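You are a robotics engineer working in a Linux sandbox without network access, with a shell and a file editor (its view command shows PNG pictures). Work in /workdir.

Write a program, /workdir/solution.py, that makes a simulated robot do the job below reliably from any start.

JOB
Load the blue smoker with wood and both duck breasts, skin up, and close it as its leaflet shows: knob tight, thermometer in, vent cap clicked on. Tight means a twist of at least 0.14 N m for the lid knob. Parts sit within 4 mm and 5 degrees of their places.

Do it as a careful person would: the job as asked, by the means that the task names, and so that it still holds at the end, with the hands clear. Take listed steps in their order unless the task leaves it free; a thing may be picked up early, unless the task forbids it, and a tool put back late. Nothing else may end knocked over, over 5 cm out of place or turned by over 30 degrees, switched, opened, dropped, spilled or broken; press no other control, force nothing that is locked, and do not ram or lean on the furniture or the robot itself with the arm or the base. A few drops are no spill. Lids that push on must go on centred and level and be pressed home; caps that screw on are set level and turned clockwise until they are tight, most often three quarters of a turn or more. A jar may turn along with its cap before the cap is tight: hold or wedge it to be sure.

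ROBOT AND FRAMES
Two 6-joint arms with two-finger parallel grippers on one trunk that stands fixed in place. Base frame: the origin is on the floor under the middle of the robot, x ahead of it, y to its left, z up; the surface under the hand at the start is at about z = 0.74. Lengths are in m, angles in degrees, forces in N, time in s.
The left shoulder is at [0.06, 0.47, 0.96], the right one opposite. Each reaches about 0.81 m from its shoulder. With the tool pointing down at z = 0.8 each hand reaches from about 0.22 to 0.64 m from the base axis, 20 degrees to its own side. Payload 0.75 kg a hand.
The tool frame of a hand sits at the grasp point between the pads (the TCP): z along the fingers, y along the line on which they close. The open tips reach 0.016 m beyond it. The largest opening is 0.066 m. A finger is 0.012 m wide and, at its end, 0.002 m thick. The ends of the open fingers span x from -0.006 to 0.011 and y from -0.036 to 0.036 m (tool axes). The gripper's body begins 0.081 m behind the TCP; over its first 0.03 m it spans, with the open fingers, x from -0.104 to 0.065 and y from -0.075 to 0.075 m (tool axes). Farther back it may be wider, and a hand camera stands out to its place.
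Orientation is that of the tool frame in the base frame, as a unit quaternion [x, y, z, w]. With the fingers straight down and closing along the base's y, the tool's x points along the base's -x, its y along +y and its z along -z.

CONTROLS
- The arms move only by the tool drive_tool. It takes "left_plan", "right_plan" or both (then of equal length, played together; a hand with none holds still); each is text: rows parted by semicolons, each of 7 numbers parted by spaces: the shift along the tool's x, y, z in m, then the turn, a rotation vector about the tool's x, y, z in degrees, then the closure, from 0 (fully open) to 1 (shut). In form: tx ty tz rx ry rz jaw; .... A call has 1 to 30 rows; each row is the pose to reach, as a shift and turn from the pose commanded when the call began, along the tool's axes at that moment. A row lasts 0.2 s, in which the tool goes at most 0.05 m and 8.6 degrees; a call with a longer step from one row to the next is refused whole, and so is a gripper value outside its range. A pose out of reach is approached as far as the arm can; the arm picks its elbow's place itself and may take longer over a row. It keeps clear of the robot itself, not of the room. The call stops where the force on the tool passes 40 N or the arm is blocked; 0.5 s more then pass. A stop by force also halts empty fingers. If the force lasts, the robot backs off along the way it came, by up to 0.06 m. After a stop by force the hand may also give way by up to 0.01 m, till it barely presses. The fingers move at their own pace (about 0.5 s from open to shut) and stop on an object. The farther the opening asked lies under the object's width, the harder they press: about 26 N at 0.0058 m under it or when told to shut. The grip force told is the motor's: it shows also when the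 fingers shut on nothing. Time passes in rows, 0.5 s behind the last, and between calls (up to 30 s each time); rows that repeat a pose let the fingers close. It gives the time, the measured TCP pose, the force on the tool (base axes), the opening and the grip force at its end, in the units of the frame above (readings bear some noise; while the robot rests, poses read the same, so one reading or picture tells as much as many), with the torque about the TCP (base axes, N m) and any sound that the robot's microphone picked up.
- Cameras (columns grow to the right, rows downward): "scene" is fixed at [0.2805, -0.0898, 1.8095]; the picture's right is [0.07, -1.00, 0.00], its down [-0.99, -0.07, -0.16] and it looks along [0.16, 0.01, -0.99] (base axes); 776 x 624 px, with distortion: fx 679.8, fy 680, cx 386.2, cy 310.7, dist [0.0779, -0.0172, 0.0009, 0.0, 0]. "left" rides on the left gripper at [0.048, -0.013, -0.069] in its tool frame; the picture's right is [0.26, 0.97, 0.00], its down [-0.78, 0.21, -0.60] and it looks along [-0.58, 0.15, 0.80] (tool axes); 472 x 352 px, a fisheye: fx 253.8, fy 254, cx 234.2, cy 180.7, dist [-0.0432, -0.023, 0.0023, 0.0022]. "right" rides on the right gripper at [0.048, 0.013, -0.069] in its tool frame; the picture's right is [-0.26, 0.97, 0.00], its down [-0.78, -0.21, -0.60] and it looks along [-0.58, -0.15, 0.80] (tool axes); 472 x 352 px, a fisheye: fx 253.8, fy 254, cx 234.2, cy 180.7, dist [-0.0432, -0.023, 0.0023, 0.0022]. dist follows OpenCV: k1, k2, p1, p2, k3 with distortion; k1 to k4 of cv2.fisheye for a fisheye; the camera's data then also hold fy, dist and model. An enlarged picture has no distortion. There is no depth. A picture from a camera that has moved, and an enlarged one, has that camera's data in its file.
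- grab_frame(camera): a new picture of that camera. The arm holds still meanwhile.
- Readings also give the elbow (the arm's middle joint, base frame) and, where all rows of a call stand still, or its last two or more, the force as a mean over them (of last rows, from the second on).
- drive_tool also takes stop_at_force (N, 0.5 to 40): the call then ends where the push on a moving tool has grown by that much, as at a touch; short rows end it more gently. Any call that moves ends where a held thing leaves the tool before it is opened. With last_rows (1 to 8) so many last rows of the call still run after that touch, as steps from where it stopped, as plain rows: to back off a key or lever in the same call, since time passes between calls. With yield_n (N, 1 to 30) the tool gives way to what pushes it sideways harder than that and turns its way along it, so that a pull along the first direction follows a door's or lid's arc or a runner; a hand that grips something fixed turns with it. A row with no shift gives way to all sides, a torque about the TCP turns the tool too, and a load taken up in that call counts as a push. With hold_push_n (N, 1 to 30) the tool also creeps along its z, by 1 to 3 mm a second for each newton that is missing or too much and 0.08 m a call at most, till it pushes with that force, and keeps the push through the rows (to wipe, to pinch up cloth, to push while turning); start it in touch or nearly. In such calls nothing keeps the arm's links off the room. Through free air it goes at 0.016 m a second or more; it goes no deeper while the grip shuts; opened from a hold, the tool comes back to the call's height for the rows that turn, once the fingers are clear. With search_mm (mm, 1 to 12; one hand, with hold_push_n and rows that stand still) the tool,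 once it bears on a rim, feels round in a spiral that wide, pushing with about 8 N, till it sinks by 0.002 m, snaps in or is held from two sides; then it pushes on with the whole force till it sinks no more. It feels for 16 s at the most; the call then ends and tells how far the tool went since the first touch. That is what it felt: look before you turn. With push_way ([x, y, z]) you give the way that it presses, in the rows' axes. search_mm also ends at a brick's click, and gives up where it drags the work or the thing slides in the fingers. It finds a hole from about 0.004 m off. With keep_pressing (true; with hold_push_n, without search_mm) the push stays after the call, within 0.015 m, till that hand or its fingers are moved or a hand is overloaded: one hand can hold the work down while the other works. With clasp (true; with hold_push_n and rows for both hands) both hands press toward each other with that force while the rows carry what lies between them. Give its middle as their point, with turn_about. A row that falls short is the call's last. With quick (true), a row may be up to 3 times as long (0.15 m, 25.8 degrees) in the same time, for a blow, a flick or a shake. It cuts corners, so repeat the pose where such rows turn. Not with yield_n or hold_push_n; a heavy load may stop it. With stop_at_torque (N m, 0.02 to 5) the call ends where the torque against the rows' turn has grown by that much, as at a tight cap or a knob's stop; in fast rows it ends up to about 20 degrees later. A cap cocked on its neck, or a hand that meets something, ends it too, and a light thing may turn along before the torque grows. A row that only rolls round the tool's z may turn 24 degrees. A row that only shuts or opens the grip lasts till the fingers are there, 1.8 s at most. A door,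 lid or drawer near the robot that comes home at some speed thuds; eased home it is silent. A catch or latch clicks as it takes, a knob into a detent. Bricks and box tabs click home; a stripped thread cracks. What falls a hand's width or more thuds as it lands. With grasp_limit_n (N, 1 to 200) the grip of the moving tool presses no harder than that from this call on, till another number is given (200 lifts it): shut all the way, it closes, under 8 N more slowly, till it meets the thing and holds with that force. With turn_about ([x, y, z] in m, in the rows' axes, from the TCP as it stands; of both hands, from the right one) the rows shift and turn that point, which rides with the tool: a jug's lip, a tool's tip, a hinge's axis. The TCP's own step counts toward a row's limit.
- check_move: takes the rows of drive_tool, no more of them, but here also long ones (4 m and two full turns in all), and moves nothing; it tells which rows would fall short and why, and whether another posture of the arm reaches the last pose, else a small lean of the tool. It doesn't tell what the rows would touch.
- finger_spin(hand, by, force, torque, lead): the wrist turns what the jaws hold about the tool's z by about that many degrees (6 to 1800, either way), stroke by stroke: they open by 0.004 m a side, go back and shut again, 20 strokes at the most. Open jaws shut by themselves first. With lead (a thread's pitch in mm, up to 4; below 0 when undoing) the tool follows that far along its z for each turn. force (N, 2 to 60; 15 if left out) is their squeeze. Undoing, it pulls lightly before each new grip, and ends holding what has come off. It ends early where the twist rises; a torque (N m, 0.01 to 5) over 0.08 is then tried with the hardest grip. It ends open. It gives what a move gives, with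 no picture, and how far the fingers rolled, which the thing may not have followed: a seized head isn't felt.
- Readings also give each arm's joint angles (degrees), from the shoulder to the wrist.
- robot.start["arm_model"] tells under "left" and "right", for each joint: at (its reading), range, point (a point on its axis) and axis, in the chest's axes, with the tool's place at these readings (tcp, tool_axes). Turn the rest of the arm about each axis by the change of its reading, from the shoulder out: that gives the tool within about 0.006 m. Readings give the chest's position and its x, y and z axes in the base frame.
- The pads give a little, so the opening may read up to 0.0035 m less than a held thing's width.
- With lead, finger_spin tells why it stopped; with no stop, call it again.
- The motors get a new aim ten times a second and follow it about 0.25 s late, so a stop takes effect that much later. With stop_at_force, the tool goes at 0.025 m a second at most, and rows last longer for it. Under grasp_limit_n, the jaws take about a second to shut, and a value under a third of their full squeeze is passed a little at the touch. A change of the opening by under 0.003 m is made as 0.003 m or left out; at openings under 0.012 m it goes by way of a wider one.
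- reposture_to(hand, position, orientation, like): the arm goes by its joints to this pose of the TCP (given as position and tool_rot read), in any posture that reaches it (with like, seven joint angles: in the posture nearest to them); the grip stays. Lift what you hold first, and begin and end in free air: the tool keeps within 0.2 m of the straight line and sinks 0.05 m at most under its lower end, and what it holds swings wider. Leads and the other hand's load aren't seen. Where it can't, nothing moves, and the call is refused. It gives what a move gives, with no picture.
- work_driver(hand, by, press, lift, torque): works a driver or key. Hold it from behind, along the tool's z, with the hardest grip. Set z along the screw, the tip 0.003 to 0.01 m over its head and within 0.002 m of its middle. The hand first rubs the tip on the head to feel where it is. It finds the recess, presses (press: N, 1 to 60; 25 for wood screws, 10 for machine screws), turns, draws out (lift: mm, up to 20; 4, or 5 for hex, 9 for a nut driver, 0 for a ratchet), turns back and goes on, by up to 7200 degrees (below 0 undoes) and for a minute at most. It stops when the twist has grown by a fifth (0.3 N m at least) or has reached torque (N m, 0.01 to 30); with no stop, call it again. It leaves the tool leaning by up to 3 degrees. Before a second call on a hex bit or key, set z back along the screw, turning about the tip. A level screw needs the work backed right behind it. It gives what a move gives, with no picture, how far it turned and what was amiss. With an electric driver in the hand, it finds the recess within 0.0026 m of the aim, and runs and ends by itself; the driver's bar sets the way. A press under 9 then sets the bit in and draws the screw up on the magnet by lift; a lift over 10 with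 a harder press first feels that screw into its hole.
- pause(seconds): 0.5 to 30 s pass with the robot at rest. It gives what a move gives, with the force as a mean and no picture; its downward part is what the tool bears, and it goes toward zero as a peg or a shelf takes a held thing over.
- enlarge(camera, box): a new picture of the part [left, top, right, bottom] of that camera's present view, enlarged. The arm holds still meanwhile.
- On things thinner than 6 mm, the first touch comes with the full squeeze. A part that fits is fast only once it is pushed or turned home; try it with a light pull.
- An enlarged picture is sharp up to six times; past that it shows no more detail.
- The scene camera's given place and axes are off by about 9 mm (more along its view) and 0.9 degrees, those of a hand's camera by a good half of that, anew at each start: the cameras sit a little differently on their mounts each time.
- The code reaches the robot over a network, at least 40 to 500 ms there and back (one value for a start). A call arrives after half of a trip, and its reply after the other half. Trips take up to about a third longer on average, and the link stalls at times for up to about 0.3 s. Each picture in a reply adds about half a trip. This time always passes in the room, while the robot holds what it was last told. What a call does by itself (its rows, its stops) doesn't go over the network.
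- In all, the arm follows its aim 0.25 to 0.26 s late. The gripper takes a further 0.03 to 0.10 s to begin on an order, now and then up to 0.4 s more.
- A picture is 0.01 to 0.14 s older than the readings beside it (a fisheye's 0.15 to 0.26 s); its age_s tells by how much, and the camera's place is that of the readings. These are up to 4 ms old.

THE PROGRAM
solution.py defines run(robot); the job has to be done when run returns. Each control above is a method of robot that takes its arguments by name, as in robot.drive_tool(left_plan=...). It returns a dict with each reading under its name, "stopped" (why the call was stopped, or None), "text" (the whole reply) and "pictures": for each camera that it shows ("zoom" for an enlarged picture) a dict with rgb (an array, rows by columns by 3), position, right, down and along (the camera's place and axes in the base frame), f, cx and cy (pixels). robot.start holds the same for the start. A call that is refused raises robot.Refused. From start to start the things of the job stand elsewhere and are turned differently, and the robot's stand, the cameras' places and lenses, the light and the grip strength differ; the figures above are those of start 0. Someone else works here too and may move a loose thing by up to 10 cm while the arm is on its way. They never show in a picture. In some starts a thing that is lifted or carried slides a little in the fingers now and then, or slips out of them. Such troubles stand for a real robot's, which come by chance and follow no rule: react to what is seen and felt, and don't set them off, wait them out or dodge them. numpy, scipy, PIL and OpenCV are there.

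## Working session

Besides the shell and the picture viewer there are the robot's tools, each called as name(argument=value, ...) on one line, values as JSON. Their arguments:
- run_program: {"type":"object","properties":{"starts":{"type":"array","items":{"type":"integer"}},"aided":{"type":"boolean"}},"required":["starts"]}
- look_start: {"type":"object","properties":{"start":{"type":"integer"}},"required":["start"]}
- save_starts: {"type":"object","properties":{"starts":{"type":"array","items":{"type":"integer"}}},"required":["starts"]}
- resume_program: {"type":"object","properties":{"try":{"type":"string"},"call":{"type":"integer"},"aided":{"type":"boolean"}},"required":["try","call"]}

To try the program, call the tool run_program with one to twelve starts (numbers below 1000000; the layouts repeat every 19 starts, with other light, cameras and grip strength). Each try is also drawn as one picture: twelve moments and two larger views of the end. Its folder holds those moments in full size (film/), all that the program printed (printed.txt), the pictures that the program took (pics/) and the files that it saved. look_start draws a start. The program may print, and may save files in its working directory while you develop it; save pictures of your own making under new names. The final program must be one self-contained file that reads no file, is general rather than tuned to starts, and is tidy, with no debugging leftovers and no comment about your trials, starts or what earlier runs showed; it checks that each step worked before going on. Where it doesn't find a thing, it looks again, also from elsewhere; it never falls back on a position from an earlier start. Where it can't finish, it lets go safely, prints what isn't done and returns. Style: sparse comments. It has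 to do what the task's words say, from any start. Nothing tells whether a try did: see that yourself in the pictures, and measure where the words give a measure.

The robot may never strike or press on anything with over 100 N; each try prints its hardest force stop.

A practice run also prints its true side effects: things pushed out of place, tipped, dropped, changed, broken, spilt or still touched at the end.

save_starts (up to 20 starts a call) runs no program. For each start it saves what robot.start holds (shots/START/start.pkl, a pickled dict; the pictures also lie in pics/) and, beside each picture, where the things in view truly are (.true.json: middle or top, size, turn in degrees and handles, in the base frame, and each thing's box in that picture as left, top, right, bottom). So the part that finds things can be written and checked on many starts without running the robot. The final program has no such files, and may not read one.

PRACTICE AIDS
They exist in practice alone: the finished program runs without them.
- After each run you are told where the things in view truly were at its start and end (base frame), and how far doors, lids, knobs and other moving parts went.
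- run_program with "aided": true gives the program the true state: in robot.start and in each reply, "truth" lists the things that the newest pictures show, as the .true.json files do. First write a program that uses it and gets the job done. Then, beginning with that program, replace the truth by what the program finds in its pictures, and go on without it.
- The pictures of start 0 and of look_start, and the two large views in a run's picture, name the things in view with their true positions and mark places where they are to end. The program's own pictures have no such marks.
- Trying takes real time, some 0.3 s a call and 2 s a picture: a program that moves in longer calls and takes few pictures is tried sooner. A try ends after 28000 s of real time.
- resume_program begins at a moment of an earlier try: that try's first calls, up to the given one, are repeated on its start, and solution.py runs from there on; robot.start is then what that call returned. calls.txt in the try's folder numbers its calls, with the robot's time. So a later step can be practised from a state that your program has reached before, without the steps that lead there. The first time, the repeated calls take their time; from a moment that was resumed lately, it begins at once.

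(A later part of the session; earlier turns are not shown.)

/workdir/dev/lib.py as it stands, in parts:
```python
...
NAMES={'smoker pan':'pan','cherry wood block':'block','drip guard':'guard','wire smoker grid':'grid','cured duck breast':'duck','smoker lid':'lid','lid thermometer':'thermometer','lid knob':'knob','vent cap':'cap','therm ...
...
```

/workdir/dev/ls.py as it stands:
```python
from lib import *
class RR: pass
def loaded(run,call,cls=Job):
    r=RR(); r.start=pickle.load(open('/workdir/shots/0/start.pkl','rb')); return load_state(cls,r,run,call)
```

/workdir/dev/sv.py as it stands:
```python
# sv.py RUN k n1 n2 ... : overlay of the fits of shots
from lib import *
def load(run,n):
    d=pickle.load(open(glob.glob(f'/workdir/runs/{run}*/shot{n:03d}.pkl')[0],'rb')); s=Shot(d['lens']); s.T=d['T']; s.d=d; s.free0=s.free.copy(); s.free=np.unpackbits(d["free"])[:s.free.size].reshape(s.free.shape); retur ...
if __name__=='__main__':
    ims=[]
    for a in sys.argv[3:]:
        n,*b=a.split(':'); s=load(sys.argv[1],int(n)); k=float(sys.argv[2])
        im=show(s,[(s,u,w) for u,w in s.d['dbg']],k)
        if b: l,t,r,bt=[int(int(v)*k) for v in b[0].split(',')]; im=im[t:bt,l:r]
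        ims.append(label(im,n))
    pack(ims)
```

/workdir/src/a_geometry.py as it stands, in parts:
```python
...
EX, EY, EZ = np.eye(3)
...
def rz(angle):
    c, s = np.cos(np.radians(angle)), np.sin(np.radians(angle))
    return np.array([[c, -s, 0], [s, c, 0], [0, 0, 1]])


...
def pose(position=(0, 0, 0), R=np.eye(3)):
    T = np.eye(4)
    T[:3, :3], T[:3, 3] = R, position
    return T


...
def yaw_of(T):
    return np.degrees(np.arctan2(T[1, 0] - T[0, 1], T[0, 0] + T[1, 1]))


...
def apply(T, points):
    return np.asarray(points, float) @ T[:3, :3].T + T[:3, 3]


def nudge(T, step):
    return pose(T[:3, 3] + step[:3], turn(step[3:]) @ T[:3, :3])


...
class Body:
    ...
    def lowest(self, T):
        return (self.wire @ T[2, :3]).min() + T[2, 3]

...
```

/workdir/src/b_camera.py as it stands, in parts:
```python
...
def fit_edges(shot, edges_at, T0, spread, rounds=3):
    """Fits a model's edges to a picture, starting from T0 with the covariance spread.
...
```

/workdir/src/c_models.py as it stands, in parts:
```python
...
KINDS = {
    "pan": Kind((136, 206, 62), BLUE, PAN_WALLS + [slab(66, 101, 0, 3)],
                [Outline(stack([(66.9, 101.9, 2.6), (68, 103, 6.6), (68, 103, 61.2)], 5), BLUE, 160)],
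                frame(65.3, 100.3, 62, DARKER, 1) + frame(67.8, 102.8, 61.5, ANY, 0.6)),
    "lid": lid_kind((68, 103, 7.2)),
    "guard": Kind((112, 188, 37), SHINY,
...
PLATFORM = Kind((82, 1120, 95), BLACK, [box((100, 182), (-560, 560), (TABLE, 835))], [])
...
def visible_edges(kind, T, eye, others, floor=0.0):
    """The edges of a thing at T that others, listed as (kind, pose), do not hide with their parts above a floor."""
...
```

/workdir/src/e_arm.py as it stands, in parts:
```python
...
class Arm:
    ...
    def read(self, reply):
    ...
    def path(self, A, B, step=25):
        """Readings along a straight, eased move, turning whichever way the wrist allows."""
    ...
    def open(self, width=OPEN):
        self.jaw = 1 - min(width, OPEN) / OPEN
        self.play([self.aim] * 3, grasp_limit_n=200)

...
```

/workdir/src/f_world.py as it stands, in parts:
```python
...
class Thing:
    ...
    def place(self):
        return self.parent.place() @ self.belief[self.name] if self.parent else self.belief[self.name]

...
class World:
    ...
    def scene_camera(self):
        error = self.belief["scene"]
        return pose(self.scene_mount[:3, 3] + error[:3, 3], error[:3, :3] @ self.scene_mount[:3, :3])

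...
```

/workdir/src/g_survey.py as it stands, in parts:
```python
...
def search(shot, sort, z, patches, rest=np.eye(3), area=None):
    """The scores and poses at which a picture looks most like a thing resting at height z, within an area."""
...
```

```bash
cd /workdir/dev; sed -n 140,385p ../src/g_survey.py
```

```text
        for name, T in ON_STAND.items():
            self.things[name].attach(self.things["stand"], T, [1, 1, 0.3, 0.5, 0.5, 2])

    def rise(self, arm, z=905):
        for _ in range(4):
            with suppress(Stopped):
                if arm.place()[2, 3] < z - 8:
                    arm.go(arm.over(arm.place(), z), 20)

    def park_arms(self):
        for arm in self.arms:
            if not arm.parked:
                self.rise(arm)
                arm.jump(pose([20, arm.side * 200, 1030], rz(-arm.side * 90) @ DOWN))
                arm.parked = True

    def suppose(self, thing, T, camera, blocks, firm):
        """Puts a thing where a camera seems to show it, as unsure as that camera's pose."""
        relative = inv(camera()) @ T

        def seen():
            eye, there = camera()[:3, 3], camera() @ relative
            position = eye + (there[:3, 3] - eye) * (T[2, 3] - eye[2]) / (there[2, 3] - eye[2])
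            return pose(position, rz(yaw_of(there @ inv(T))) @ T[:3, :3])

        shift, spin = 3 + thing.kind.size.max() / 40, 2 + 250 / thing.kind.size.max()
        rise, tilt = (4, 7) if not firm else (0.7, 2) if is_tipped(T) else (0.3, 0.1)
        thing.parent, thing.found = None, True
        self.belief.derive(thing.name, seen, blocks, [shift, shift, rise, tilt, tilt, spin])

    def trail(self, thing, z, reach):
        """Where a lost thing can be: where it was, or within reach where the table has changed since it was seen."""
        tones, then = thing.sighting
        still = norm(cv2.GaussianBlur(self.tones - tones, (0, 0), 1.5), axis=2) < 0.06
        still = cv2.erode(still.astype("u1"), np.ones((int(thing.kind.size[:2].min() * 0.64) | 1,) * 2))

        def area(places, _):
            pixels = self.overview.project(np.dstack([places, np.full(places.shape[:2], z + thing.kind.size[2] / 2)]))
            way = norm(places - thing.last[:2, 3], axis=2)
            changed = sample(still, pixels, cv2.INTER_NEAREST) == 0
            return (way < 15) | (norm(places - then[:2, 3], axis=2) < 15) | ((way < reach) & changed)

        return area

    def searches(self, thing):
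        """Where and how to search for a thing, in order: the height, colours, ways of resting and area."""
        sort, last, board = thing.sort, thing.last, self.things["board"]
        riders = [other for other in self.things.values() if other.parent is thing and other.found]
        plain, upright = PATCHES[sort][:sort not in ("pan", "grid")], [np.eye(3)]
        full = PATCHES[sort] + [(colour, apply(self.belief[other.name], points))
                                for other in riders for colour, points in PATCHES[other.sort]]

        def on_board(places, yaw):
            local = (places - board.place()[:2, 3]) @ board.place()[:2, :2]
            return (abs(local) < [100, 12]).all(2) & (abs(wrap(yaw - yaw_of(board.place()), 180)) < 12)

        if sort == "duck" and board.known() and last is None:
            yield TABLE + board.kind.size[2], full, upright, on_board
        if last is not None:
            z = thing.kind.lowest(last)
            yield z, plain, upright + TIPPED.get(sort, []), self.trail(thing, z, 140)
        z = TABLE + (thing.slot[3] if thing.slot else 0)
        area = None if last is None else self.trail(thing, z, np.inf)
        yield z, plain if riders and sort != "stand" else full, upright, area
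        if last is not None and sort in TIPPED:
            yield z, plain, TIPPED[sort], area

    def candidates(self, thing, shot, z, patches, rests, area):
        """The likely poses of a thing with their scores, the likeliest first."""
        free, usual = shot.free.copy(), -90 if thing.last is None else yaw_of(thing.last)
        for other in self.known():
            if other.sort == thing.sort or not (area or (other.sort, thing.sort) == ("board", "duck")):
                for solid in other.kind.solids:
                    shot.hide(other.place(), solid, 0)
        places = [place for rest in rests for place in search(shot, thing.sort, z, patches, rest, area)]
        places.sort(key=lambda place: -place[0])
        shot.free = free
        trace("FIND", thing.name, area and area.__name__, [(round(float(s), 2), T[:2, 3], round(tilt_of(T))) for s, T in places[:6]])  # DEV
        sided = thing.sort in SYMMETRY and not thing.slot and (thing.sort != "stand" or thing.last is None)
        return [(score, T if sided or is_tipped(T) else flat(*T[:2, 3], wrap(yaw_of(T) - usual, 180) + usual, T[2, 3]))
                for score, T in places[:9]]

    def restings(self, thing, T, eye):
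        """The poses that a thing appearing at T may have, each with its bearer, if seated, and whether it lies flat."""
        kind, layout = thing.kind, self.layout(thing)
        sight = apply(T, kind.middle) - eye

        def at(z):
            return pose(T[:3, 3] + sight * (z - kind.lowest(T)) / sight[2], T[:3, :3])

        if thing.slot:
            return [(T, None, True)]
        seats = [(self.things[name], flat(0, y, 0, z)) for sort, name, y, z in SLOTS if sort == thing.sort]
        seats += [(self.things["stand"], seat) for sort, seat in ON_STAND.items() if sort == thing.sort]
        seats = [(bearer, bearer.place() @ seat) for bearer, seat in seats if bearer.known() and not is_tipped(T)]
        seated = [(at(U[2, 3]), bearer, True) for bearer, U in seats if norm((at(U[2, 3]) - U)[:2, 3]) < 10]
        cocked = [(U @ pose([11 * s, 0, 21.6], ry(-23 * s)), None, False) for _, U in seats for s in (-1, 1)
                  if thing.sort == "guard" and norm((T - U)[:2, 3]) < 30]  # with one skirt on a ledge
        z = kind.lowest(T)
        for _ in range(2):
            z = heights(apply(at(z), [kind.middle]), layout)[0]
        firm = np.ptp(heights(apply(at(z), kind.middle + 0.8 * (kind.wire - kind.middle)), layout)) < 2
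        if thing.last is None:
            return [(at(z) if firm else T, None, True)]
        poses = [at(z)] * (thing.sort != "thermometer" or is_tipped(T))  # it cannot stand on its stem
        if not firm and not is_tipped(T) and thing.sort not in ROUND:
            poses += [U for U in (at(TABLE), leaning(kind, at(z / 2 + TABLE / 2 + 5), layout)) if not is_tipped(U)]
        return seated + cocked + [(U, None, firm) for U in poses]

    def clashes(self, thing, bearer):
        """Whether a thing would stand inside another one."""
        core = apply(thing.place(), thing.kind.middle + 0.6 * (thing.kind.wire - thing.kind.middle))
        return any(other.kind.gap_to(apply(inv(other.place()), core), 1) < -5 for other in self.known()
                   if not (other.slot or other.rides(thing) or other is bearer))

    def find_in(self, thing, shot, camera, blocks, bar):
        """Searches a picture for a thing and checks the likely places, on enlarged pictures if it is the scene's.

        Returns the merit of the best place, which is taken if that passes the bar.
        """
        before, parent, best = self.belief.save(), thing.parent, None
        most, sure = 0, False
        for how in list(self.searches(thing)):
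            shot.T = camera()
            for score, T in [] if sure else self.candidates(thing, shot, *how):
                if sure and norm((T - best[1])[:2, 3]) > 45:
                    continue
                close = shot if shot.fisheye else self.zoom(apply(T, thing.kind.wire), 30)
                for U, bearer, firm in self.restings(thing, T, camera()[:3, 3]) if close else []:
                    self.suppose(thing, U, camera, blocks, firm)
                    share = self.locate(close, camera, blocks, thing, 0.4, doubts=(0,))
                    share *= min(1, 2 * self.in_view(close, thing)) * (not self.clashes(thing, bearer))
                    stayed = thing.last is not None and norm(between(thing.last, thing.place())[:3]) < 6
                    unmarked = tilt_of(U) > 150 and thing.sort in ROUND
                    share += 0.1 * unmarked + 0.08 * stayed + 0.06 * bool(bearer) - 0.04 * (not firm)
                    trace("   as", round(tilt_of(U)), U[:3, 3], bearer and bearer.name, firm, round(share, 2), "->", thing.place()[:3, 3], round(tilt_of(thing.place())))  # DEV
                    share -= thing.kind.least
                    if share > -0.1 and share + score / 2 > most:
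                        most, best = share + score / 2, (self.belief.save(), U, bearer)
                        sure = share > 0.12 and most > SURE
                    self.belief.restore(before)
                    thing.parent, thing.found = parent, False
                keep(close)  # DEV
        if most > bar:
            saved, U, bearer = best
            self.belief.restore(saved)
            thing.parent, thing.found, thing.sought, thing.misses = None, True, False, 0
            thing.sighting = self.tones, thing.place()
            if bearer:
                thing.rest(bearer, (inv(bearer.place()) @ U)[2, 3], 1.5, 1.5)
            audit(self, thing, None)  # DEV
        trace("MERIT", thing.name, round(most, 2), bar)  # DEV
        return most

    def look_for(self, thing, view=None, bar=SURE):
        """Searches for a thing from a view, which is an arm and its pose, or else with the scene camera."""
        if view is None:
            return self.find_in(thing, self.overview, self.scene_camera, ["scene"], bar)
        arm, T = view
        arm.jump(T)
        arm.open()
        self.look(arm)
        merit = self.find_in(thing, self.shot, arm.camera, arm.blocks + [arm.mount], bar)
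        self.park_arms()
        return merit

    def scan(self, thing):
        """Searches from many views, the nearest first; if none leaves no doubt, it takes the best."""
        last = (400, 0) if thing.last is None else thing.last[:2, 3]
        views = [(self.arms[y <= 0], pose([x, y, 980], ry(8) @ DOWN))
                 for x in (200, 320, 470) for y in (-400, -200, 0, 200, 380)]
        views = sorted([(arm, T) for arm, T in views if arm.joints_for(T) is not None],
                       key=lambda view: norm(view[1][:2, 3] + [60, 0] - last)) + [None]
        merits = []
        while not thing.found and len(merits) < len(views):
            merits.append(self.look_for(thing, views[len(merits)]))
        if not thing.found and max(merits) > LIKELY:
            self.look_for(thing, views[np.argmax(merits)], LIKELY)
        return thing.found

    def survey(self):
        """Checks the things on the table against a new scene picture and finds those that have gone."""
        self.park_arms()
        shot = self.overview = self.grab("scene")
        shot.T = self.scene_camera()
        self.hide_arms(shot)
        self.tones = np.where(shot.free[..., None], shot.tones, np.nan)
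        trace("SURVEY #%d" % mark(shot)); self.focus = None  # DEV
        for thing in self.things.values():
            if not thing.found and thing.last is not None:
                self.look_for(thing)
        standing = [thing for thing in self.things.values() if not thing.parent and thing.sort != "duck"]
        riding = [thing for thing in self.things.values()
                  if not (thing in standing or thing.slot or thing.sort == "pan")]
        for things in (standing, riding):
            for thing in things:
                if thing.found and self.in_view(shot, thing) > 0.5:
                    if (self.fit_thing(shot, self.scene_camera, ["scene"], thing, 2) > 0.55
                            or self.look_from_above(thing)[thing]):
                        thing.sighting = self.tones, thing.place()
                    else:
                        thing.lose()
                elif thing.found and thing.misses:
                    thing.lose()
            for thing in [thing for thing in things if not thing.found and self.look_for(thing) <= SURE]:
                if not thing.sought and not self.scan(thing):
                    thing.sought = thing.last is not None and thing.sort not in ("pan", "lid")  # it may be covered
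                    if not thing.sought:
                        raise Trouble(f"the {thing.sort} is nowhere to be seen")
        shot.T = self.scene_camera()
        keep(shot)  # DEV
        self.room = self.map_table(shot)

    def explore(self):
        """Maps with a hand's camera the far right of the table, which the scene camera may not show."""
        arm = self.arms[1]
        self.explored = True
        for y in (-520, -400):
            arm.jump(pose([250, y, 1000], ry(8) @ DOWN))
            arm.open()
            self.look(arm)
            self.beyond = self.map_table(self.shot)

    def map_table(self, shot):
        """How far each point of the table is from things that are no part of the job."""
        view = TopView(shot, TABLE)
        for thing in self.known():
            shot.hide(thing.place(), Solid(thing.kind.wire), 12)
            self.left_end = max(self.left_end, apply(thing.place(), thing.kind.wire)[:, 1].max())
        x, y = np.indices(CELLS) * PITCH + ORIGIN[:, None, None]
        unknown = (cv2.erode(TopView(shot, TABLE).free.astype("u1"), np.ones((5, 5))) > 0) & (x > 240) & (x < 640)
        sharp = norm(np.dstack(np.gradient(view.tones, axis=(0, 1))), axis=2) > 0.04
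        odd = (view.likeness("wood") < 0.15) & ((view.tones[..., 0] > 0.05) | (view.tones[..., 2] < -0.1))
        odd = (odd | sharp) & unknown & (y < self.left_end - 35)
        _, clusters = cv2.connectedComponents(cv2.dilate(odd.astype("u1"), np.ones((13, 13))))
        bare = np.ones(CELLS, "u1")
        for k in np.nonzero(np.bincount(clusters[odd]) > 150)[0]:
            cv2.fillConvexPoly(bare, cv2.convexHull(np.argwhere(odd & (clusters == k))[:, ::-1].astype("i4")), 0)
        return np.where(view.free, cv2.distanceTransform(bare, cv2.DIST_L2, 3) * PITCH, self.beyond)

    def room_at(self, points):
        i, k = np.clip((points[:, :2] - ORIGIN) // PITCH, 0, np.subtract(CELLS, 1)).astype(int).T
        return self.room[i, k].min()

    def is_bare(self, points):
        return self.room_at(points) > 40 and points[:, 1].max() < self.left_end - 35
```

```bash
cd /workdir/dev; cat > lid1.py <<'E'
from ls import *
import re,os
for d in sorted(glob.glob('/workdir/runs/0[3-5]*/')):
    if not os.path.exists(d+'trace.txt'): continue
    tr=open(d+'trace.txt').read().splitlines(); name=d.split('/')[-2]
    st=[(int(l.split()[0]),l) for l in tr if ' STATE ' in l]
    a=[c for c,l in st if "[('lid'" in l]; b=[c for c,l in st if "[('knob'" in l]
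    if not a or not b: continue
    A,B=loaded(name,a[-1]),loaded(name,b[0])
    def at(J,n): return inv(J.scene_camera())@J.things[n].place()
    D=inv(at(A,'pan'))@at(B,'lid')
    aud=[l for l in tr if a[-1]<int(l.split()[0])<b[0] and 'AUDIT lid vs pan' in l]
    errs=[np.array(re.search(r'err \[(.*?)\]',l).group(1).split(),float) for l in aud]
    rests=[round(float(l.split()[-1]),1) for l in tr if a[-1]<int(l.split()[0])<b[0] and 'REST lid' in l]
    sh=[l.split()[3:5] for l in tr if a[-1]<int(l.split()[0])<=b[0] and 'fit lid' in l][-1]
    print(name,D[:3,3].round(1),round(yaw_of(D),1),'true',aud[-1].split('true rel')[1] if aud else '', 'err',np.abs(errs)[:-1,:2].max(0) if len(errs)>1 else '',rests,sh)
E
python3 lid1.py 2>&1 | cut -c1-170
```

```text
031_start22 [-0.1  0.3 54.7] -0.0 true  [ 0.  0. 55.] yaw 0.0 err [0.8 1.2] [0.2] ['ok', '0.89']
031_start31 [ 0.4  0.6 55.4] 0.0 true  [ 0.  1. 55.] yaw 0.0 err [0.6 0.3] [0.9] ['ok', '0.94']
031_start36 [ 0.3  0.1 54.7] -0.1 true  [ 0.  1. 55.] yaw 0.0 err [1.3 3.1] [-0.3] ['ok', '0.88']
032_start21 [ 0.3  0.1 55.3] 0.0 true  [ 1. -0. 55.] yaw 0.0 err [2.7 1.1] [1.1] ['ok', '0.88']
032_start33 [-1.  -1.4 55.2] 0.1 true  [-1. -1. 55.] yaw 0.0 err [1.1 0.5] [0.7] ['ok', '0.92']
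033_start20 [ 0.6 -0.1 54.9] -0.1 true  [ 1. -0. 55.] yaw 0.0 err [0.5 1.8] [0.3] ['ok', '0.84']
033_start25 [ 0.1 -0.1 55.7] 0.1 true  [ 1.  1. 55.] yaw 0.0 err [4.3 1.8] [1.0] ['ok', '0.82']
033_start29 [ 1.8 -0.  56. ] 0.2 true  [ 1.  0. 55.] yaw 0.0 err [0.9 2.5] [5.5, 5.6, 2.2] ['ok', '0.52']
033_start37 [ 0.3  0.4 55. ] -0.0 true  [ 0.  1. 55.] yaw 0.0 err [1.  1.5] [0.3] ['ok', '0.72']
034_start27 [-0.1 -0.  55. ] 0.0 true  [ 0.  0. 55.] yaw 0.0 err [1.1 0.7] [-1.1] ['ok', '0.93']
035_start30 [ 0.3  0.5 54.6] -0.1 true  [ 0.  0. 55.] yaw 0.0 err [0.7 0.6] [-0.2] ['ok', '0.96']
035_start34 [-0.4  0.6 54.7] -0.1 true  [ 0.  1. 55.] yaw 0.0 err [0.5 0.8] [-0.0] ['ok', '0.88']
035_start38 [ 0.9 -0.3 54.6] 0.1 true  [ 1. -1. 55.] yaw 0.0 err [1.4 0.8] [-0.3] ['ok', '0.81']
036_start100 [ 0.4  0.2 54.5] 0.2 true  [ 1. -0. 55.] yaw 0.0 err [0.5 0.9] [0.2] ['ok', '0.95']
036_start101 [ 0.4  0.1 55.1] -0.1 true  [ 0.  1. 55.] yaw 0.0 err [4.6 1.1] [-1.8] ['ok', '0.84']
036_start102 [ 0.9  0.4 54.6] -0.0 true  [ 1.  1. 55.] yaw 0.0 err [0.8 0.7] [0.8] ['ok', '0.92']
036_start103 [ 0.2  0.6 55. ] -0.1 true  [ 1.  1. 55.] yaw 0.0 err [0.6 0.7] [-1.2] ['ok', '0.96']
036_start104 [ 1.2  0.2 54.6] 0.0 true  [ 1. -0. 55.] yaw 0.0 err [1.1 1.2] [-0.3] ['ok', '0.87']
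036_start105 [ 0.2  0.2 54.6] 0.0 true  [-0.  1. 55.] yaw 0.0 err [0.7 3.3] [0.7] ['ok', '0.85']
036_start32 [-0.2 -0.  54.3] -0.1 true  [-1.  0. 55.] yaw 0.0 err [1.7 1.7] [-1.0] ['ok', '0.84']
036_start35 [ 0.8  0.9 54.5] 0.1 true  [ 1.  1. 55.] yaw 0.0 err [7.  1.2] [-0.6] ['ok', '0.84']
037_start110 [ 0.8  0.5 54.9] -0.0 true  [ 1.  1. 55.] yaw 0.0 err [0.7 1.2] [-0.0] ['ok', '0.83']
037_start114 [ 0.  -0.2 54.3] -0.0 true  [-1.  0. 55.] yaw 0.0 err [0.8 1.1] [-0.5] ['ok', '0.9']
040_start115 [ 0.7 -0.4 54.8] 0.1 true  [ 1. -0. 55.] yaw 0.0 err [0.7 1.3] [5.2, 0.1] ['ok', '0.66']
040_start116 [-0.1 -0.1 54.6] -0.1 true  [-1.  1. 55.] yaw 0.0 err [1.1 2. ] [1.4] ['ok', '0.93']
040_start117 [ 0.4  0.3 54.9] 0.0 true  [ 0.  1. 55.] yaw 0.0 err [1.1 1.6] [0.9] ['ok', '0.94']
040_start118 [-0.1 -0.4 55.1] -0.1 true  [ 0.  0. 55.] yaw 0.0 err [0.7 0.6] [-0.5] ['ok', '0.83']
040_start119 [ 0.7  0.4 54.6] -0.0 true  [ 1.  1. 55.] yaw 0.0 err [0.9 0.9] [1.6] ['ok', '0.76']
040_start120 [-0.1  0.  54.8] 0.0 true  [ 0.  0. 55.] yaw 0.0 err [1.1 0.7] [-0.5] ['ok', '0.86']
040_start121 [ 0.6  0.5 54.5] 0.0 true  [ 1.  1. 55.] yaw 0.0 err [1.5 0.5] [1.1] ['ok', '0.9']
040_start122 [-0.9 -0.8 54.9] 0.1 true  [-1. -0. 55.] yaw 0.0 err [1.1 0.8] [-1.4] ['ok', '0.83']
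044_start127 [ 0.4 -0.1 54.6] -0.0 true  [ 1. -0. 55.] yaw 0.0 err [1.9 1.5] [0.1] ['ok', '0.65']
044_start128 [-0.5  0.9 54.5] -0.3 true  [ 0.  1. 55.] yaw 0.0 err [3.4 2.2] [0.9] ['ok', '0.73']
044_start129 [-0.3  0.2 54.8] 0.1 true  [ 0.  1. 55.] yaw 0.0 err [2.4 1.2] [1.2] ['ok', '0.89']
044_start130 [ 0.7 -0.1 54.7] 0.0 true  [ 1.  0. 55.] yaw 0.0 err [0.4 0.4] [-0.0] ['ok', '0.74']
044_start131 [ 0.8  0.6 54.5] -0.1 true  [ 1. -0. 55.] yaw 0.0 err [0.7 2.5] [0.7] ['ok', '0.89']
044_start132 [ 0.7  0.1 54.8] -0.0 true  [ 1. -0. 55.] yaw 0.0 err [0.3 0.8] [-1.0] ['ok', '0.95']
044_start133 [ 1.   0.5 54.7] -0.1 true  [ 0.  1. 55.] yaw 0.0 err [0.4 1.2] [-0.2] ['ok', '0.72']
044_start134 [ 0.5  0.6 54.3] 0.1 true  [ 1.  1. 55.] yaw 0.0 err [0.9 0.3] [0.5] ['ok', '0.91']
044_start135 [ 0.7  0.3 54.6] -0.0 true  [ 1.  1. 55.] yaw 0.0 err [1.1 0.8] [-0.2] ['ok', '0.69']
044_start136 [ 1.2 -1.  54.8] 0.1 true  [ 1. -1. 55.] yaw 0.0 err [0.8 0.7] [0.2] ['ok', '0.62']
044_start137 [-0.  -1.  54.9] -0.1 true  [-0. -1. 55.] yaw 0.0 err [0.7 0.5] [-1.2] ['ok', '0.97']
044_start138 [ 0.3  0.5 54.8] 0.0 true  [ 1.  1. 55.] yaw 0.0 err [1.  1.6] [-0.0] ['ok', '0.93']
046_start131 [ 0.5  0.6 54.4] 0.0 true  [ 0.  1. 55.] yaw 0.0 err [1.7 1.4] [2.3] ['ok', '0.89']
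047_start139 [ 0.  -0.4 54.9] 0.0 true  [ 0.  0. 55.] yaw 0.0 err [0.6 1.4] [1.0] ['ok', '0.82']
047_start140 [ 0.3  0.6 54.4] -0.1 true  [ 0.  1. 55.] yaw 0.0 err [0.8 1.7] [0.6] ['ok', '0.81']
047_start141 [-0.3  0.5 54.8] -0.0 true  [-1.  1. 55.] yaw 0.0 err [1.3 1.2] [-0.4] ['ok', '0.95']
047_start142 [ 1.   0.5 54.6] -0.1 true  [ 0.  1. 55.] yaw 0.0 err [1.1 2.2] [1.4] ['ok', '0.95']
047_start143 [ 0.9  0.5 54.4] -0.0 true  [ 0.  0. 55.] yaw 0.0 err [0.7 0.6] [0.1] ['ok', '0.95']
047_start144 [ 1.   0.4 54.5] 0.1 true  [ 1.  1. 55.] yaw 0.0 err [1.1 0.5] [0.3] ['ok', '0.74']
047_start145 [ 0.  -0.5 54.5] -0.1 true  [ 1. -0. 55.] yaw 0.0 err [0.5 1.3] [-1.1] ['ok', '0.73']
047_start146 [-0.  -0.  54.8] 0.2 true  [ 1. -0. 55.] yaw 0.0 err [1.3 0.7] [-1.1] ['ok', '0.87']
047_start147 [ 0.3  0.4 54.7] -0.0 true  [ 1.  1. 55.] yaw 0.0 err [2.5 1.3] [-0.4] ['ok', '0.87']
047_start148 [-0.   0.4 54.7] 0.0 true  [ 0.  1. 55.] yaw 0.0 err [1.5 1.6] [-1.6] ['ok', '0.78']
047_start149 [ 0.4 -0.1 54.6] -0.0 true  [ 1.  0. 55.] yaw 0.0 err [0.7 0.9] [1.6] ['ok', '0.89']
047_start150 [ 0.7  0.6 54.6] -0.0 true  [ 0.  0. 55.] yaw 0.0 err [0.8 3.1] [0.5] ['ok', '0.62']
054_start151 [-6.6  0.7 54.7] 0.0 true  [-7.  1. 55.] yaw 0.0 err [1.4 6.9] [3.1, 1.2] ['ok', '0.69']
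054_start152 [ 0.7  0.5 54.7] 0.1 true  [ 1.  1. 55.] yaw 0.0 err [0.6 1.1] [0.5] ['ok', '0.76']
054_start153 [ 0.1  0.5 54.6] 0.1 true  [ 1.  1. 55.] yaw 0.0 err [0.6 1.4] [0.5] ['ok', '0.74']
054_start154 [ 0.9  0.7 54.4] 0.0 true  [ 1.  1. 55.] yaw 0.0 err [1.2 0.9] [-1.0] ['ok', '0.9']
054_start155 [ 1.   0.5 55.1] -0.1 true  [-0.  1. 55.] yaw 0.0 err [1.4 1.7] [0.9] ['ok', '0.64']
054_start156 [-0.6 -0.1 54.8] 0.1 true  [-1.  0. 55.] yaw 0.0 err [1.1 1.6] [-0.5] ['ok', '0.93']
054_start157 [ 0.7 -0.5 54.5] 0.1 true  [ 1. -0. 55.] yaw 0.0 err [1.1 0.6] [0.7] ['ok', '0.78']
054_start158 [-0.3  0.6 54.7] -0.0 true  [-0.  1. 55.] yaw 0.0 err [1.  2.1] [3.1, 4.8, -0.2] ['ok', '0.88']
054_start159 [-0.  -0.1 54.8] 0.1 true  [ 0.  0. 55.] yaw 0.0 err [1.7 0.5] [1.2] ['ok', '0.92']
054_start160 [-0.2 -0.7 55. ] -0.1 true  [-0. -1. 55.] yaw 0.0 err [0.9 0.9] [-1.6] ['ok', '0.87']
054_start161 [ 0.7  0.5 54.4] -0.1 true  [ 0.  0. 55.] yaw 0.0 err [0.7 2. ] [-0.0] ['ok', '0.91']
```

```bash
cd /workdir/dev; cat > lid2.py <<'E'
from sv import *
import os
rng=np.random.default_rng(1); out=[]
for d in sorted(glob.glob('/workdir/runs/0[4-5]*/'))[int(sys.argv[1])::2]:
    if not os.path.exists(d+'trace.txt'): continue
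    tr=open(d+'trace.txt').read().splitlines(); name=d.split('/')[-2]
    for k,l in enumerate(tr[:-1]):
        if ' zoom #' in l and 'AUDIT' in tr[k-1] and ' vs pan' in tr[k-1] and ' fit ' in tr[k+1]:
            s=load(name,int(l.split('#')[1])); st=s.d['state']
            held=[n for n,v in st.items() if v[2] in('left','right')]
            if not held: continue
            n=held[0]; sort,T,_=st[n]; kind=KINDS[sort]; P=st['pan'][1]
            tt={NAMES.get(t['name']):t for t in s.d['truth'] if NAMES.get(t['name'])!='duck'}
            if sort not in tt or 'pan' not in tt: continue
            rel=(np.array(tt[sort]['centre'])-tt['pan']['centre'])*1000
            others=[(PLATFORM,pose(6*EX))]+[(KINDS[v[0]],v[1]) for m,v in st.items() if m!=n and norm((v[1]-T)[:3,3])<330]
            def err(U): return (apply(U,[0,0,kind.size[2]/2])-apply(P,[0,0,31])-rel)
            rows=[]
            for off in (0,4,4):
                a=rng.uniform(0,360); T0=nudge(T,np.r_[off*rz(a)[:,0],0,0,0])
                for sd in (1.2,3.2):
                    spread=np.diag([sd,sd,1.5,.7,.6,.5 if sd<2 else 1])**2
                    step,info,share,count=fit_edges(s,lambda U:visible_edges(kind,U,s.T[:3,3],others,kind.lowest(T)+1),T0,spread,2)
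                    rows.append((off,sd,share,count,err(T0),err(nudge(T0,step))))
            out.append((name,l.split('#')[1],sort,rows))
pickle.dump(out,open(f'lid2_{sys.argv[1]}.pkl','wb'))
E
time (python3 lid2.py 0 & python3 lid2.py 1; wait)
cat > lid3.py <<'E'
from lib import *
out=sum([pickle.load(open(f'lid2_{p}.pkl','rb')) for p in (0,1)],[])
for sort in ('lid','guard','grid'):
    O=[o for o in out if o[2]==sort]; print(sort,len(O))
    for off in (0,4):
        for sd in (1.2,3.2):
            R=[r for o in O for r in o[3] if r[0]==off and r[1]==sd]
            sh=np.array([r[2] for r in R]); e=np.array([norm(r[5][:2]) for r in R]); e0=np.array([norm(r[4][:2]) for r in R])
            print(' off',off,'sd',sd,'e0 %.1f'%e0.mean(),' | '.join('>%.2f: n%.2f e%.1f bad%.3f'%(lo,((sh>lo)&(sh<=hi)).mean(),e[(sh>lo)&(sh<=hi)].mean(),(e[(sh>lo)&(sh<=hi)]>2.5).mean()) for lo,hi in ((.4,.55),(.55,.62),(.62,.7),(.7,.8),(.8,1)) if ((sh>lo)&(sh<=hi)).any()))
for o in out:
    if o[0]=='054_start151' and o[2]=='lid': print(o[1],[(round(r[2],2),r[5].round(1)) for r in o[3][:2]])
E
python3 lid3.py
```

```text
Still running in the background as job /tmp/bash_jobs.1000/df8f4205cb70 (pid 19472).
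```

```bash
cd /workdir/dev; cat ed.py; cat main_a.py; cat build.sh; cat main_s.py | head -40
```

```text
def sub(p,*pairs):
    p='/workdir/src/'+p; s=open(p).read()
    for a,b in zip(pairs[::2],pairs[1::2]):
        assert s.count(a)==1,(p,a,s.count(a))
        s=s.replace(a,b)
    open(p,'w').write(s)

def run(robot):
    robot=Spy(robot)
    j=_JOB[0]=load_state(Job,robot,*RESUME) if RESUME else Job(robot)
    do_job(j); trace('END real',round(time.time()-_T0),'cpu',round(time.process_time()))
#!/bin/bash
# build.sh [dev main [RUN CALL]]  -> solution.py ; without argument the final file
cd /workdir
if [ -n "$1" ]; then cat src/[a-y]_*.py dev/devpre.py dev/$1 > solution.py; if [ -n "$2" ]; then echo "RESUME=('$2',$3)" >> solution.py; else echo "RESUME=None" >> solution.py; fi; else cat src/[a-z]_*.py | grep -v '# DEV$' > solution.py; fi
python3 -c "import ast;ast.parse(open('/workdir/solution.py').read())" && wc -l solution.py

def run(robot):
    robot=Spy(robot)
    j=_JOB[0]=load_state(Job,robot,*RESUME)
    j.snapped=lambda: False
    j.survey(); j.snap(); j.survey(); j.inspect()
```

```bash
cd /workdir/dev; ls -la /tmp/bash_jobs.1000/df8f4205cb70; cat /tmp/bash_jobs.1000/df8f4205cb70/std*; ps aux | grep lid2 | head; ls -la lid2_*
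```

```text
total 16
drwx------ 2 agent agent 4096 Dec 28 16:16 .
drwx------ 6 agent agent 4096 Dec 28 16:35 ..
-rw-r--r-- 1 agent agent    6 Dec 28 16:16 pid
-rw-r--r-- 1 agent agent    0 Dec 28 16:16 stderr
-rw-r--r-- 1 agent agent    0 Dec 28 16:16 stdout
-rw-r--r-- 1 agent agent  313 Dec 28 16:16 waiter
agent    19530  0.9  0.0   4320   360 ?        S    16:36   0:00 grep lid2
ls: cannot access 'lid2_*': No such file or directory
```

```bash
pkill -9 -f lid2.py; sleep 3; cd /workdir/dev; sed -i 's/^\(\s*\)rows=\[\]$/\1rows=[]; DBG.clear()/' lid2.py; grep -n "DBG" lid2.py
cat > lid3.py <<'E'
from lib import *
out=sum([pickle.load(open(f'lid2_{p}.pkl','rb')) for p in (0,1)],[])
for sort in ('lid','guard','grid'):
    O=[o for o in out if o[2]==sort]; print(sort,len(O))
    for off in (0,4):
        for sd in (1.2,3.2):
            R=[r for o in O for r in o[3] if r[0]==off and r[1]==sd]
            sh=np.array([r[2] for r in R]); e=np.array([norm(r[5][:2]) for r in R]); e0=np.array([norm(r[4][:2]) for r in R])
            print(' off',off,'sd',sd,'e0 %.1f'%e0.mean(),' | '.join('>%.2f: n%.2f e%.1f bad%.3f'%(lo,((sh>lo)&(sh<=hi)).mean(),e[(sh>lo)&(sh<=hi)].mean(),(e[(sh>lo)&(sh<=hi)]>2.5).mean()) for lo,hi in ((.4,.55),(.55,.62),(.62,.7),(.7,.8),(.8,1)) if ((sh>lo)&(sh<=hi)).any()))
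for o in out:
    if o[0]=='054_start151' and o[2]=='lid': print(o[1],[(round(r[2],2),r[5].round(1)) for r in o[3][:2]])
E
sed -i "s/if sort not in tt or/if sort=='duck' or sort not in tt or/" lid2.py
time (timeout 560 python3 lid2.py 0 & timeout 560 python3 lid2.py 1; wait); python3 lid3.py
```

```text
18:            rows=[]; DBG.clear()
lid 152
 off 0 sd 1.2 e0 1.2 >0.40: n0.01 e0.5 bad0.000 | >0.55: n0.02 e0.7 bad0.000 | >0.62: n0.05 e1.7 bad0.429 | >0.70: n0.20 e1.1 bad0.100 | >0.80: n0.73 e1.1 bad0.063
 off 0 sd 3.2 e0 1.2 >0.40: n0.01 e0.4 bad0.000 | >0.55: n0.01 e0.3 bad0.000 | >0.62: n0.03 e1.4 bad0.000 | >0.70: n0.24 e1.3 bad0.135 | >0.80: n0.72 e1.1 bad0.055
 off 4 sd 1.2 e0 4.3 >0.40: n0.03 e2.6 bad0.444 | >0.55: n0.05 e2.9 bad0.733 | >0.62: n0.09 e2.1 bad0.286 | >0.70: n0.21 e1.6 bad0.172 | >0.80: n0.59 e1.4 bad0.145
 off 4 sd 3.2 e0 4.3 >0.40: n0.01 e2.3 bad0.333 | >0.55: n0.01 e1.2 bad0.000 | >0.62: n0.05 e2.2 bad0.250 | >0.70: n0.20 e1.7 bad0.242 | >0.80: n0.72 e1.3 bad0.110
guard 262
 off 0 sd 1.2 e0 1.1 >0.40: n0.03 e1.3 bad0.222 | >0.55: n0.02 e1.7 bad0.167 | >0.62: n0.12 e1.6 bad0.125 | >0.70: n0.14 e1.8 bad0.189 | >0.80: n0.65 e1.1 bad0.064
 off 0 sd 3.2 e0 1.1 >0.40: n0.04 e4.4 bad0.545 | >0.55: n0.04 e5.5 bad0.727 | >0.62: n0.08 e6.2 bad0.591 | >0.70: n0.21 e6.6 bad0.704 | >0.80: n0.58 e2.4 bad0.229
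 off 4 sd 1.2 e0 4.2 >0.40: n0.12 e3.6 bad0.803 | >0.55: n0.06 e3.9 bad0.909 | >0.62: n0.09 e2.6 bad0.479 | >0.70: n0.14 e2.8 bad0.486 | >0.80: n0.49 e1.7 bad0.223
 off 4 sd 3.2 e0 4.2 >0.40: n0.02 e5.2 bad0.615 | >0.55: n0.06 e6.7 bad0.759 | >0.62: n0.10 e7.3 bad0.740 | >0.70: n0.21 e5.7 bad0.739 | >0.80: n0.56 e2.5 bad0.297
grid 118
 off 0 sd 1.2 e0 1.9 >0.40: n0.32 e4.2 bad0.211 | >0.55: n0.22 e1.0 bad0.038 | >0.62: n0.19 e1.0 bad0.000 | >0.70: n0.22 e0.9 bad0.000 | >0.80: n0.03 e0.9 bad0.000
 off 0 sd 3.2 e0 1.9 >0.40: n0.36 e4.6 bad0.326 | >0.55: n0.20 e2.1 bad0.250 | >0.62: n0.21 e2.2 bad0.280 | >0.70: n0.16 e1.2 bad0.053 | >0.80: n0.04 e1.2 bad0.000
 off 4 sd 1.2 e0 4.9 >0.40: n0.31 e3.8 bad0.397 | >0.55: n0.14 e1.8 bad0.147 | >0.62: n0.21 e1.8 bad0.204 | >0.70: n0.15 e1.5 bad0.171 | >0.80: n0.04 e1.4 bad0.100
 off 4 sd 3.2 e0 4.9 >0.40: n0.39 e4.8 bad0.359 | >0.55: n0.17 e2.0 bad0.175 | >0.62: n0.22 e2.2 bad0.275 | >0.70: n0.17 e1.1 bad0.026 | >0.80: n0.03 e1.3 bad0.000
172 [(np.float64(0.82), array([-0.2, -1.4, -3.2])), (np.float64(0.94), array([-0.3, -0.9, -2.1]))]
174 [(np.float64(0.99), array([ 0.4, -1. , -3.2])), (np.float64(0.99), array([ 0.3, -0.7, -2.3]))]
176 [(np.float64(0.97), array([ 0.3, -1.2, -2.5])), (np.float64(0.99), array([ 0.2, -0.9, -1.8]))]
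179 [(np.float64(0.65), array([-0.3, -2.7, -2.9])), (np.float64(0.76), array([-0.4, -1.9, -1.6]))]
181 [(np.float64(0.65), array([ 0.5, -2.6, -2.7])), (np.float64(0.8), array([ 0.2, -1.5, -0.9]))]
183 [(np.float64(0.67), array([ 0.4, -2.6, -2.8])), (np.float64(0.76), array([ 0.3, -1.7, -1.8]))]
real	2m6.393s
user	4m4.326s
sys	0m1.864s
```

```bash
cd /workdir/dev; cat > lid4.py <<'E'
from lib import *
out=sum([pickle.load(open(f'lid2_{p}.pkl','rb')) for p in (0,1)],[])
for o in out:
    if o[2]=='lid' and any(r[1]>2 and r[2]>.7 and norm(r[5][:2])>2.5 for r in o[3]): print(o[0],o[1],'e0',o[3][0][4].round(1),[(float(round(r[2],2)),r[5][:2].round(1).tolist()) for r in o[3][1::2]])
E
python3 lid4.py
```

```text
040_start115 210 e0 [ 0.7 -0.3  0.2] [(0.9, [0.7, -0.4]), (0.86, [0.8, -0.5]), (0.73, [0.9, -7.2])]
044_start128 186 e0 [-2.3 -1.9  1.1] [(0.86, [-2.4, -1.9]), (0.83, [-3.8, -1.9]), (0.81, [-3.8, -1.9])]
044_start128 188 e0 [-3.2 -1.9  2. ] [(0.8, [-3.3, -1.9]), (0.8, [-3.3, -1.9]), (0.8, [-3.3, -1.9])]
044_start128 190 e0 [-2.  -2.   0.7] [(0.96, [-1.9, -2.0]), (0.96, [-1.9, -2.0]), (0.96, [-1.9, -2.0])]
044_start128 192 e0 [-3.4 -1.9  0.6] [(0.85, [-3.5, -1.9]), (0.85, [-3.5, -1.9]), (0.85, [-3.5, -1.9])]
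046_start131 162 e0 [-0.2 -0.1  3.3] [(0.96, [0.4, -0.1]), (0.97, [-0.2, -0.1]), (0.87, [-4.1, -0.2])]
046_start131 164 e0 [-0.4  0.3  1.9] [(0.97, [-0.4, 0.3]), (0.87, [-3.3, 0.3]), (0.86, [-4.2, 0.3])]
047_start148 208 e0 [-0.1 -0.6 -0.6] [(0.77, [-0.0, -0.0]), (0.81, [6.3, 0.2]), (0.77, [-0.0, -0.1])]
047_start148 210 e0 [-0.9 -0.7 -2. ] [(0.78, [5.3, -0.4]), (0.81, [5.3, -0.4]), (0.81, [5.4, -0.6])]
054_start154 178 e0 [-0.4 -0.4 -1.3] [(0.77, [-0.3, -0.6]), (0.77, [-0.4, -0.6]), (0.71, [4.7, -0.5])]
054_start154 180 e0 [-0.2  0.1 -1.2] [(0.8, [-0.3, -0.0]), (0.77, [5.0, 0.0]), (0.77, [5.0, 0.0])]
054_start158 192 e0 [-0.9 -2.  -0.6] [(0.85, [-0.7, -2.7]), (0.85, [-0.7, -2.7]), (0.85, [-0.7, -2.7])]
054_start158 194 e0 [-0.4 -1.9 -0.3] [(0.87, [-0.1, -0.7]), (0.87, [-0.1, -0.7]), (0.8, [-0.2, -3.7])]
054_start158 196 e0 [ 0.  -2.  -0.8] [(0.79, [0.1, -2.9]), (0.8, [0.1, -2.8]), (0.79, [0.1, -3.0])]
054_start158 199 e0 [-0.3 -1.8 -0. ] [(0.72, [-0.3, -3.0]), (0.73, [-0.3, -3.0]), (0.75, [-0.2, -0.9])]
044_start127 199 e0 [-1.9  1.4 -1.5] [(0.72, [-2.0, 1.4]), (0.69, [-2.0, 1.2]), (0.71, [-2.0, 1.6])]
044_start127 201 e0 [ 0.1  0.  -1.1] [(0.79, [0.3, -0.3]), (0.71, [-2.5, 0.8]), (0.76, [4.1, 0.4])]
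044_start129 202 e0 [-2.4  0.8  3.9] [(0.87, [-2.6, 1.1]), (0.86, [-2.6, 1.1]), (0.87, [-2.6, 1.1])]
044_start131 209 e0 [-0.5 -0.   1.7] [(0.89, [-0.1, 0.0]), (0.89, [5.9, 0.1]), (0.85, [-0.2, 0.0])]
044_start131 211 e0 [-0.  -0.1  0.6] [(0.91, [0.6, -0.1]), (0.91, [5.9, -0.0]), (0.86, [-3.9, -0.2])]
044_start135 185 e0 [-2.4  0.3  0.1] [(0.79, [-2.5, 0.6]), (0.73, [-2.5, 0.4]), (0.87, [-2.6, 0.9])]
044_start135 197 e0 [-2.5 -1.1 -0.9] [(0.9, [-2.4, -1.2]), (0.89, [-2.4, -1.2]), (0.9, [-2.4, -1.3])]
047_start147 196 e0 [-0.2 -0.4  0.1] [(0.77, [-0.4, -0.3]), (0.77, [-0.4, -0.3]), (0.75, [-0.2, -4.3])]
047_start147 198 e0 [ 0.2 -0.1 -0.6] [(0.78, [0.1, 1.2]), (0.71, [0.1, 0.7]), (0.74, [0.2, -3.9])]
054_start155 217 e0 [-0.7 -1.2  1.8] [(0.88, [-0.8, -1.2]), (0.89, [-0.8, -1.2]), (0.9, [-0.8, -3.2])]
```

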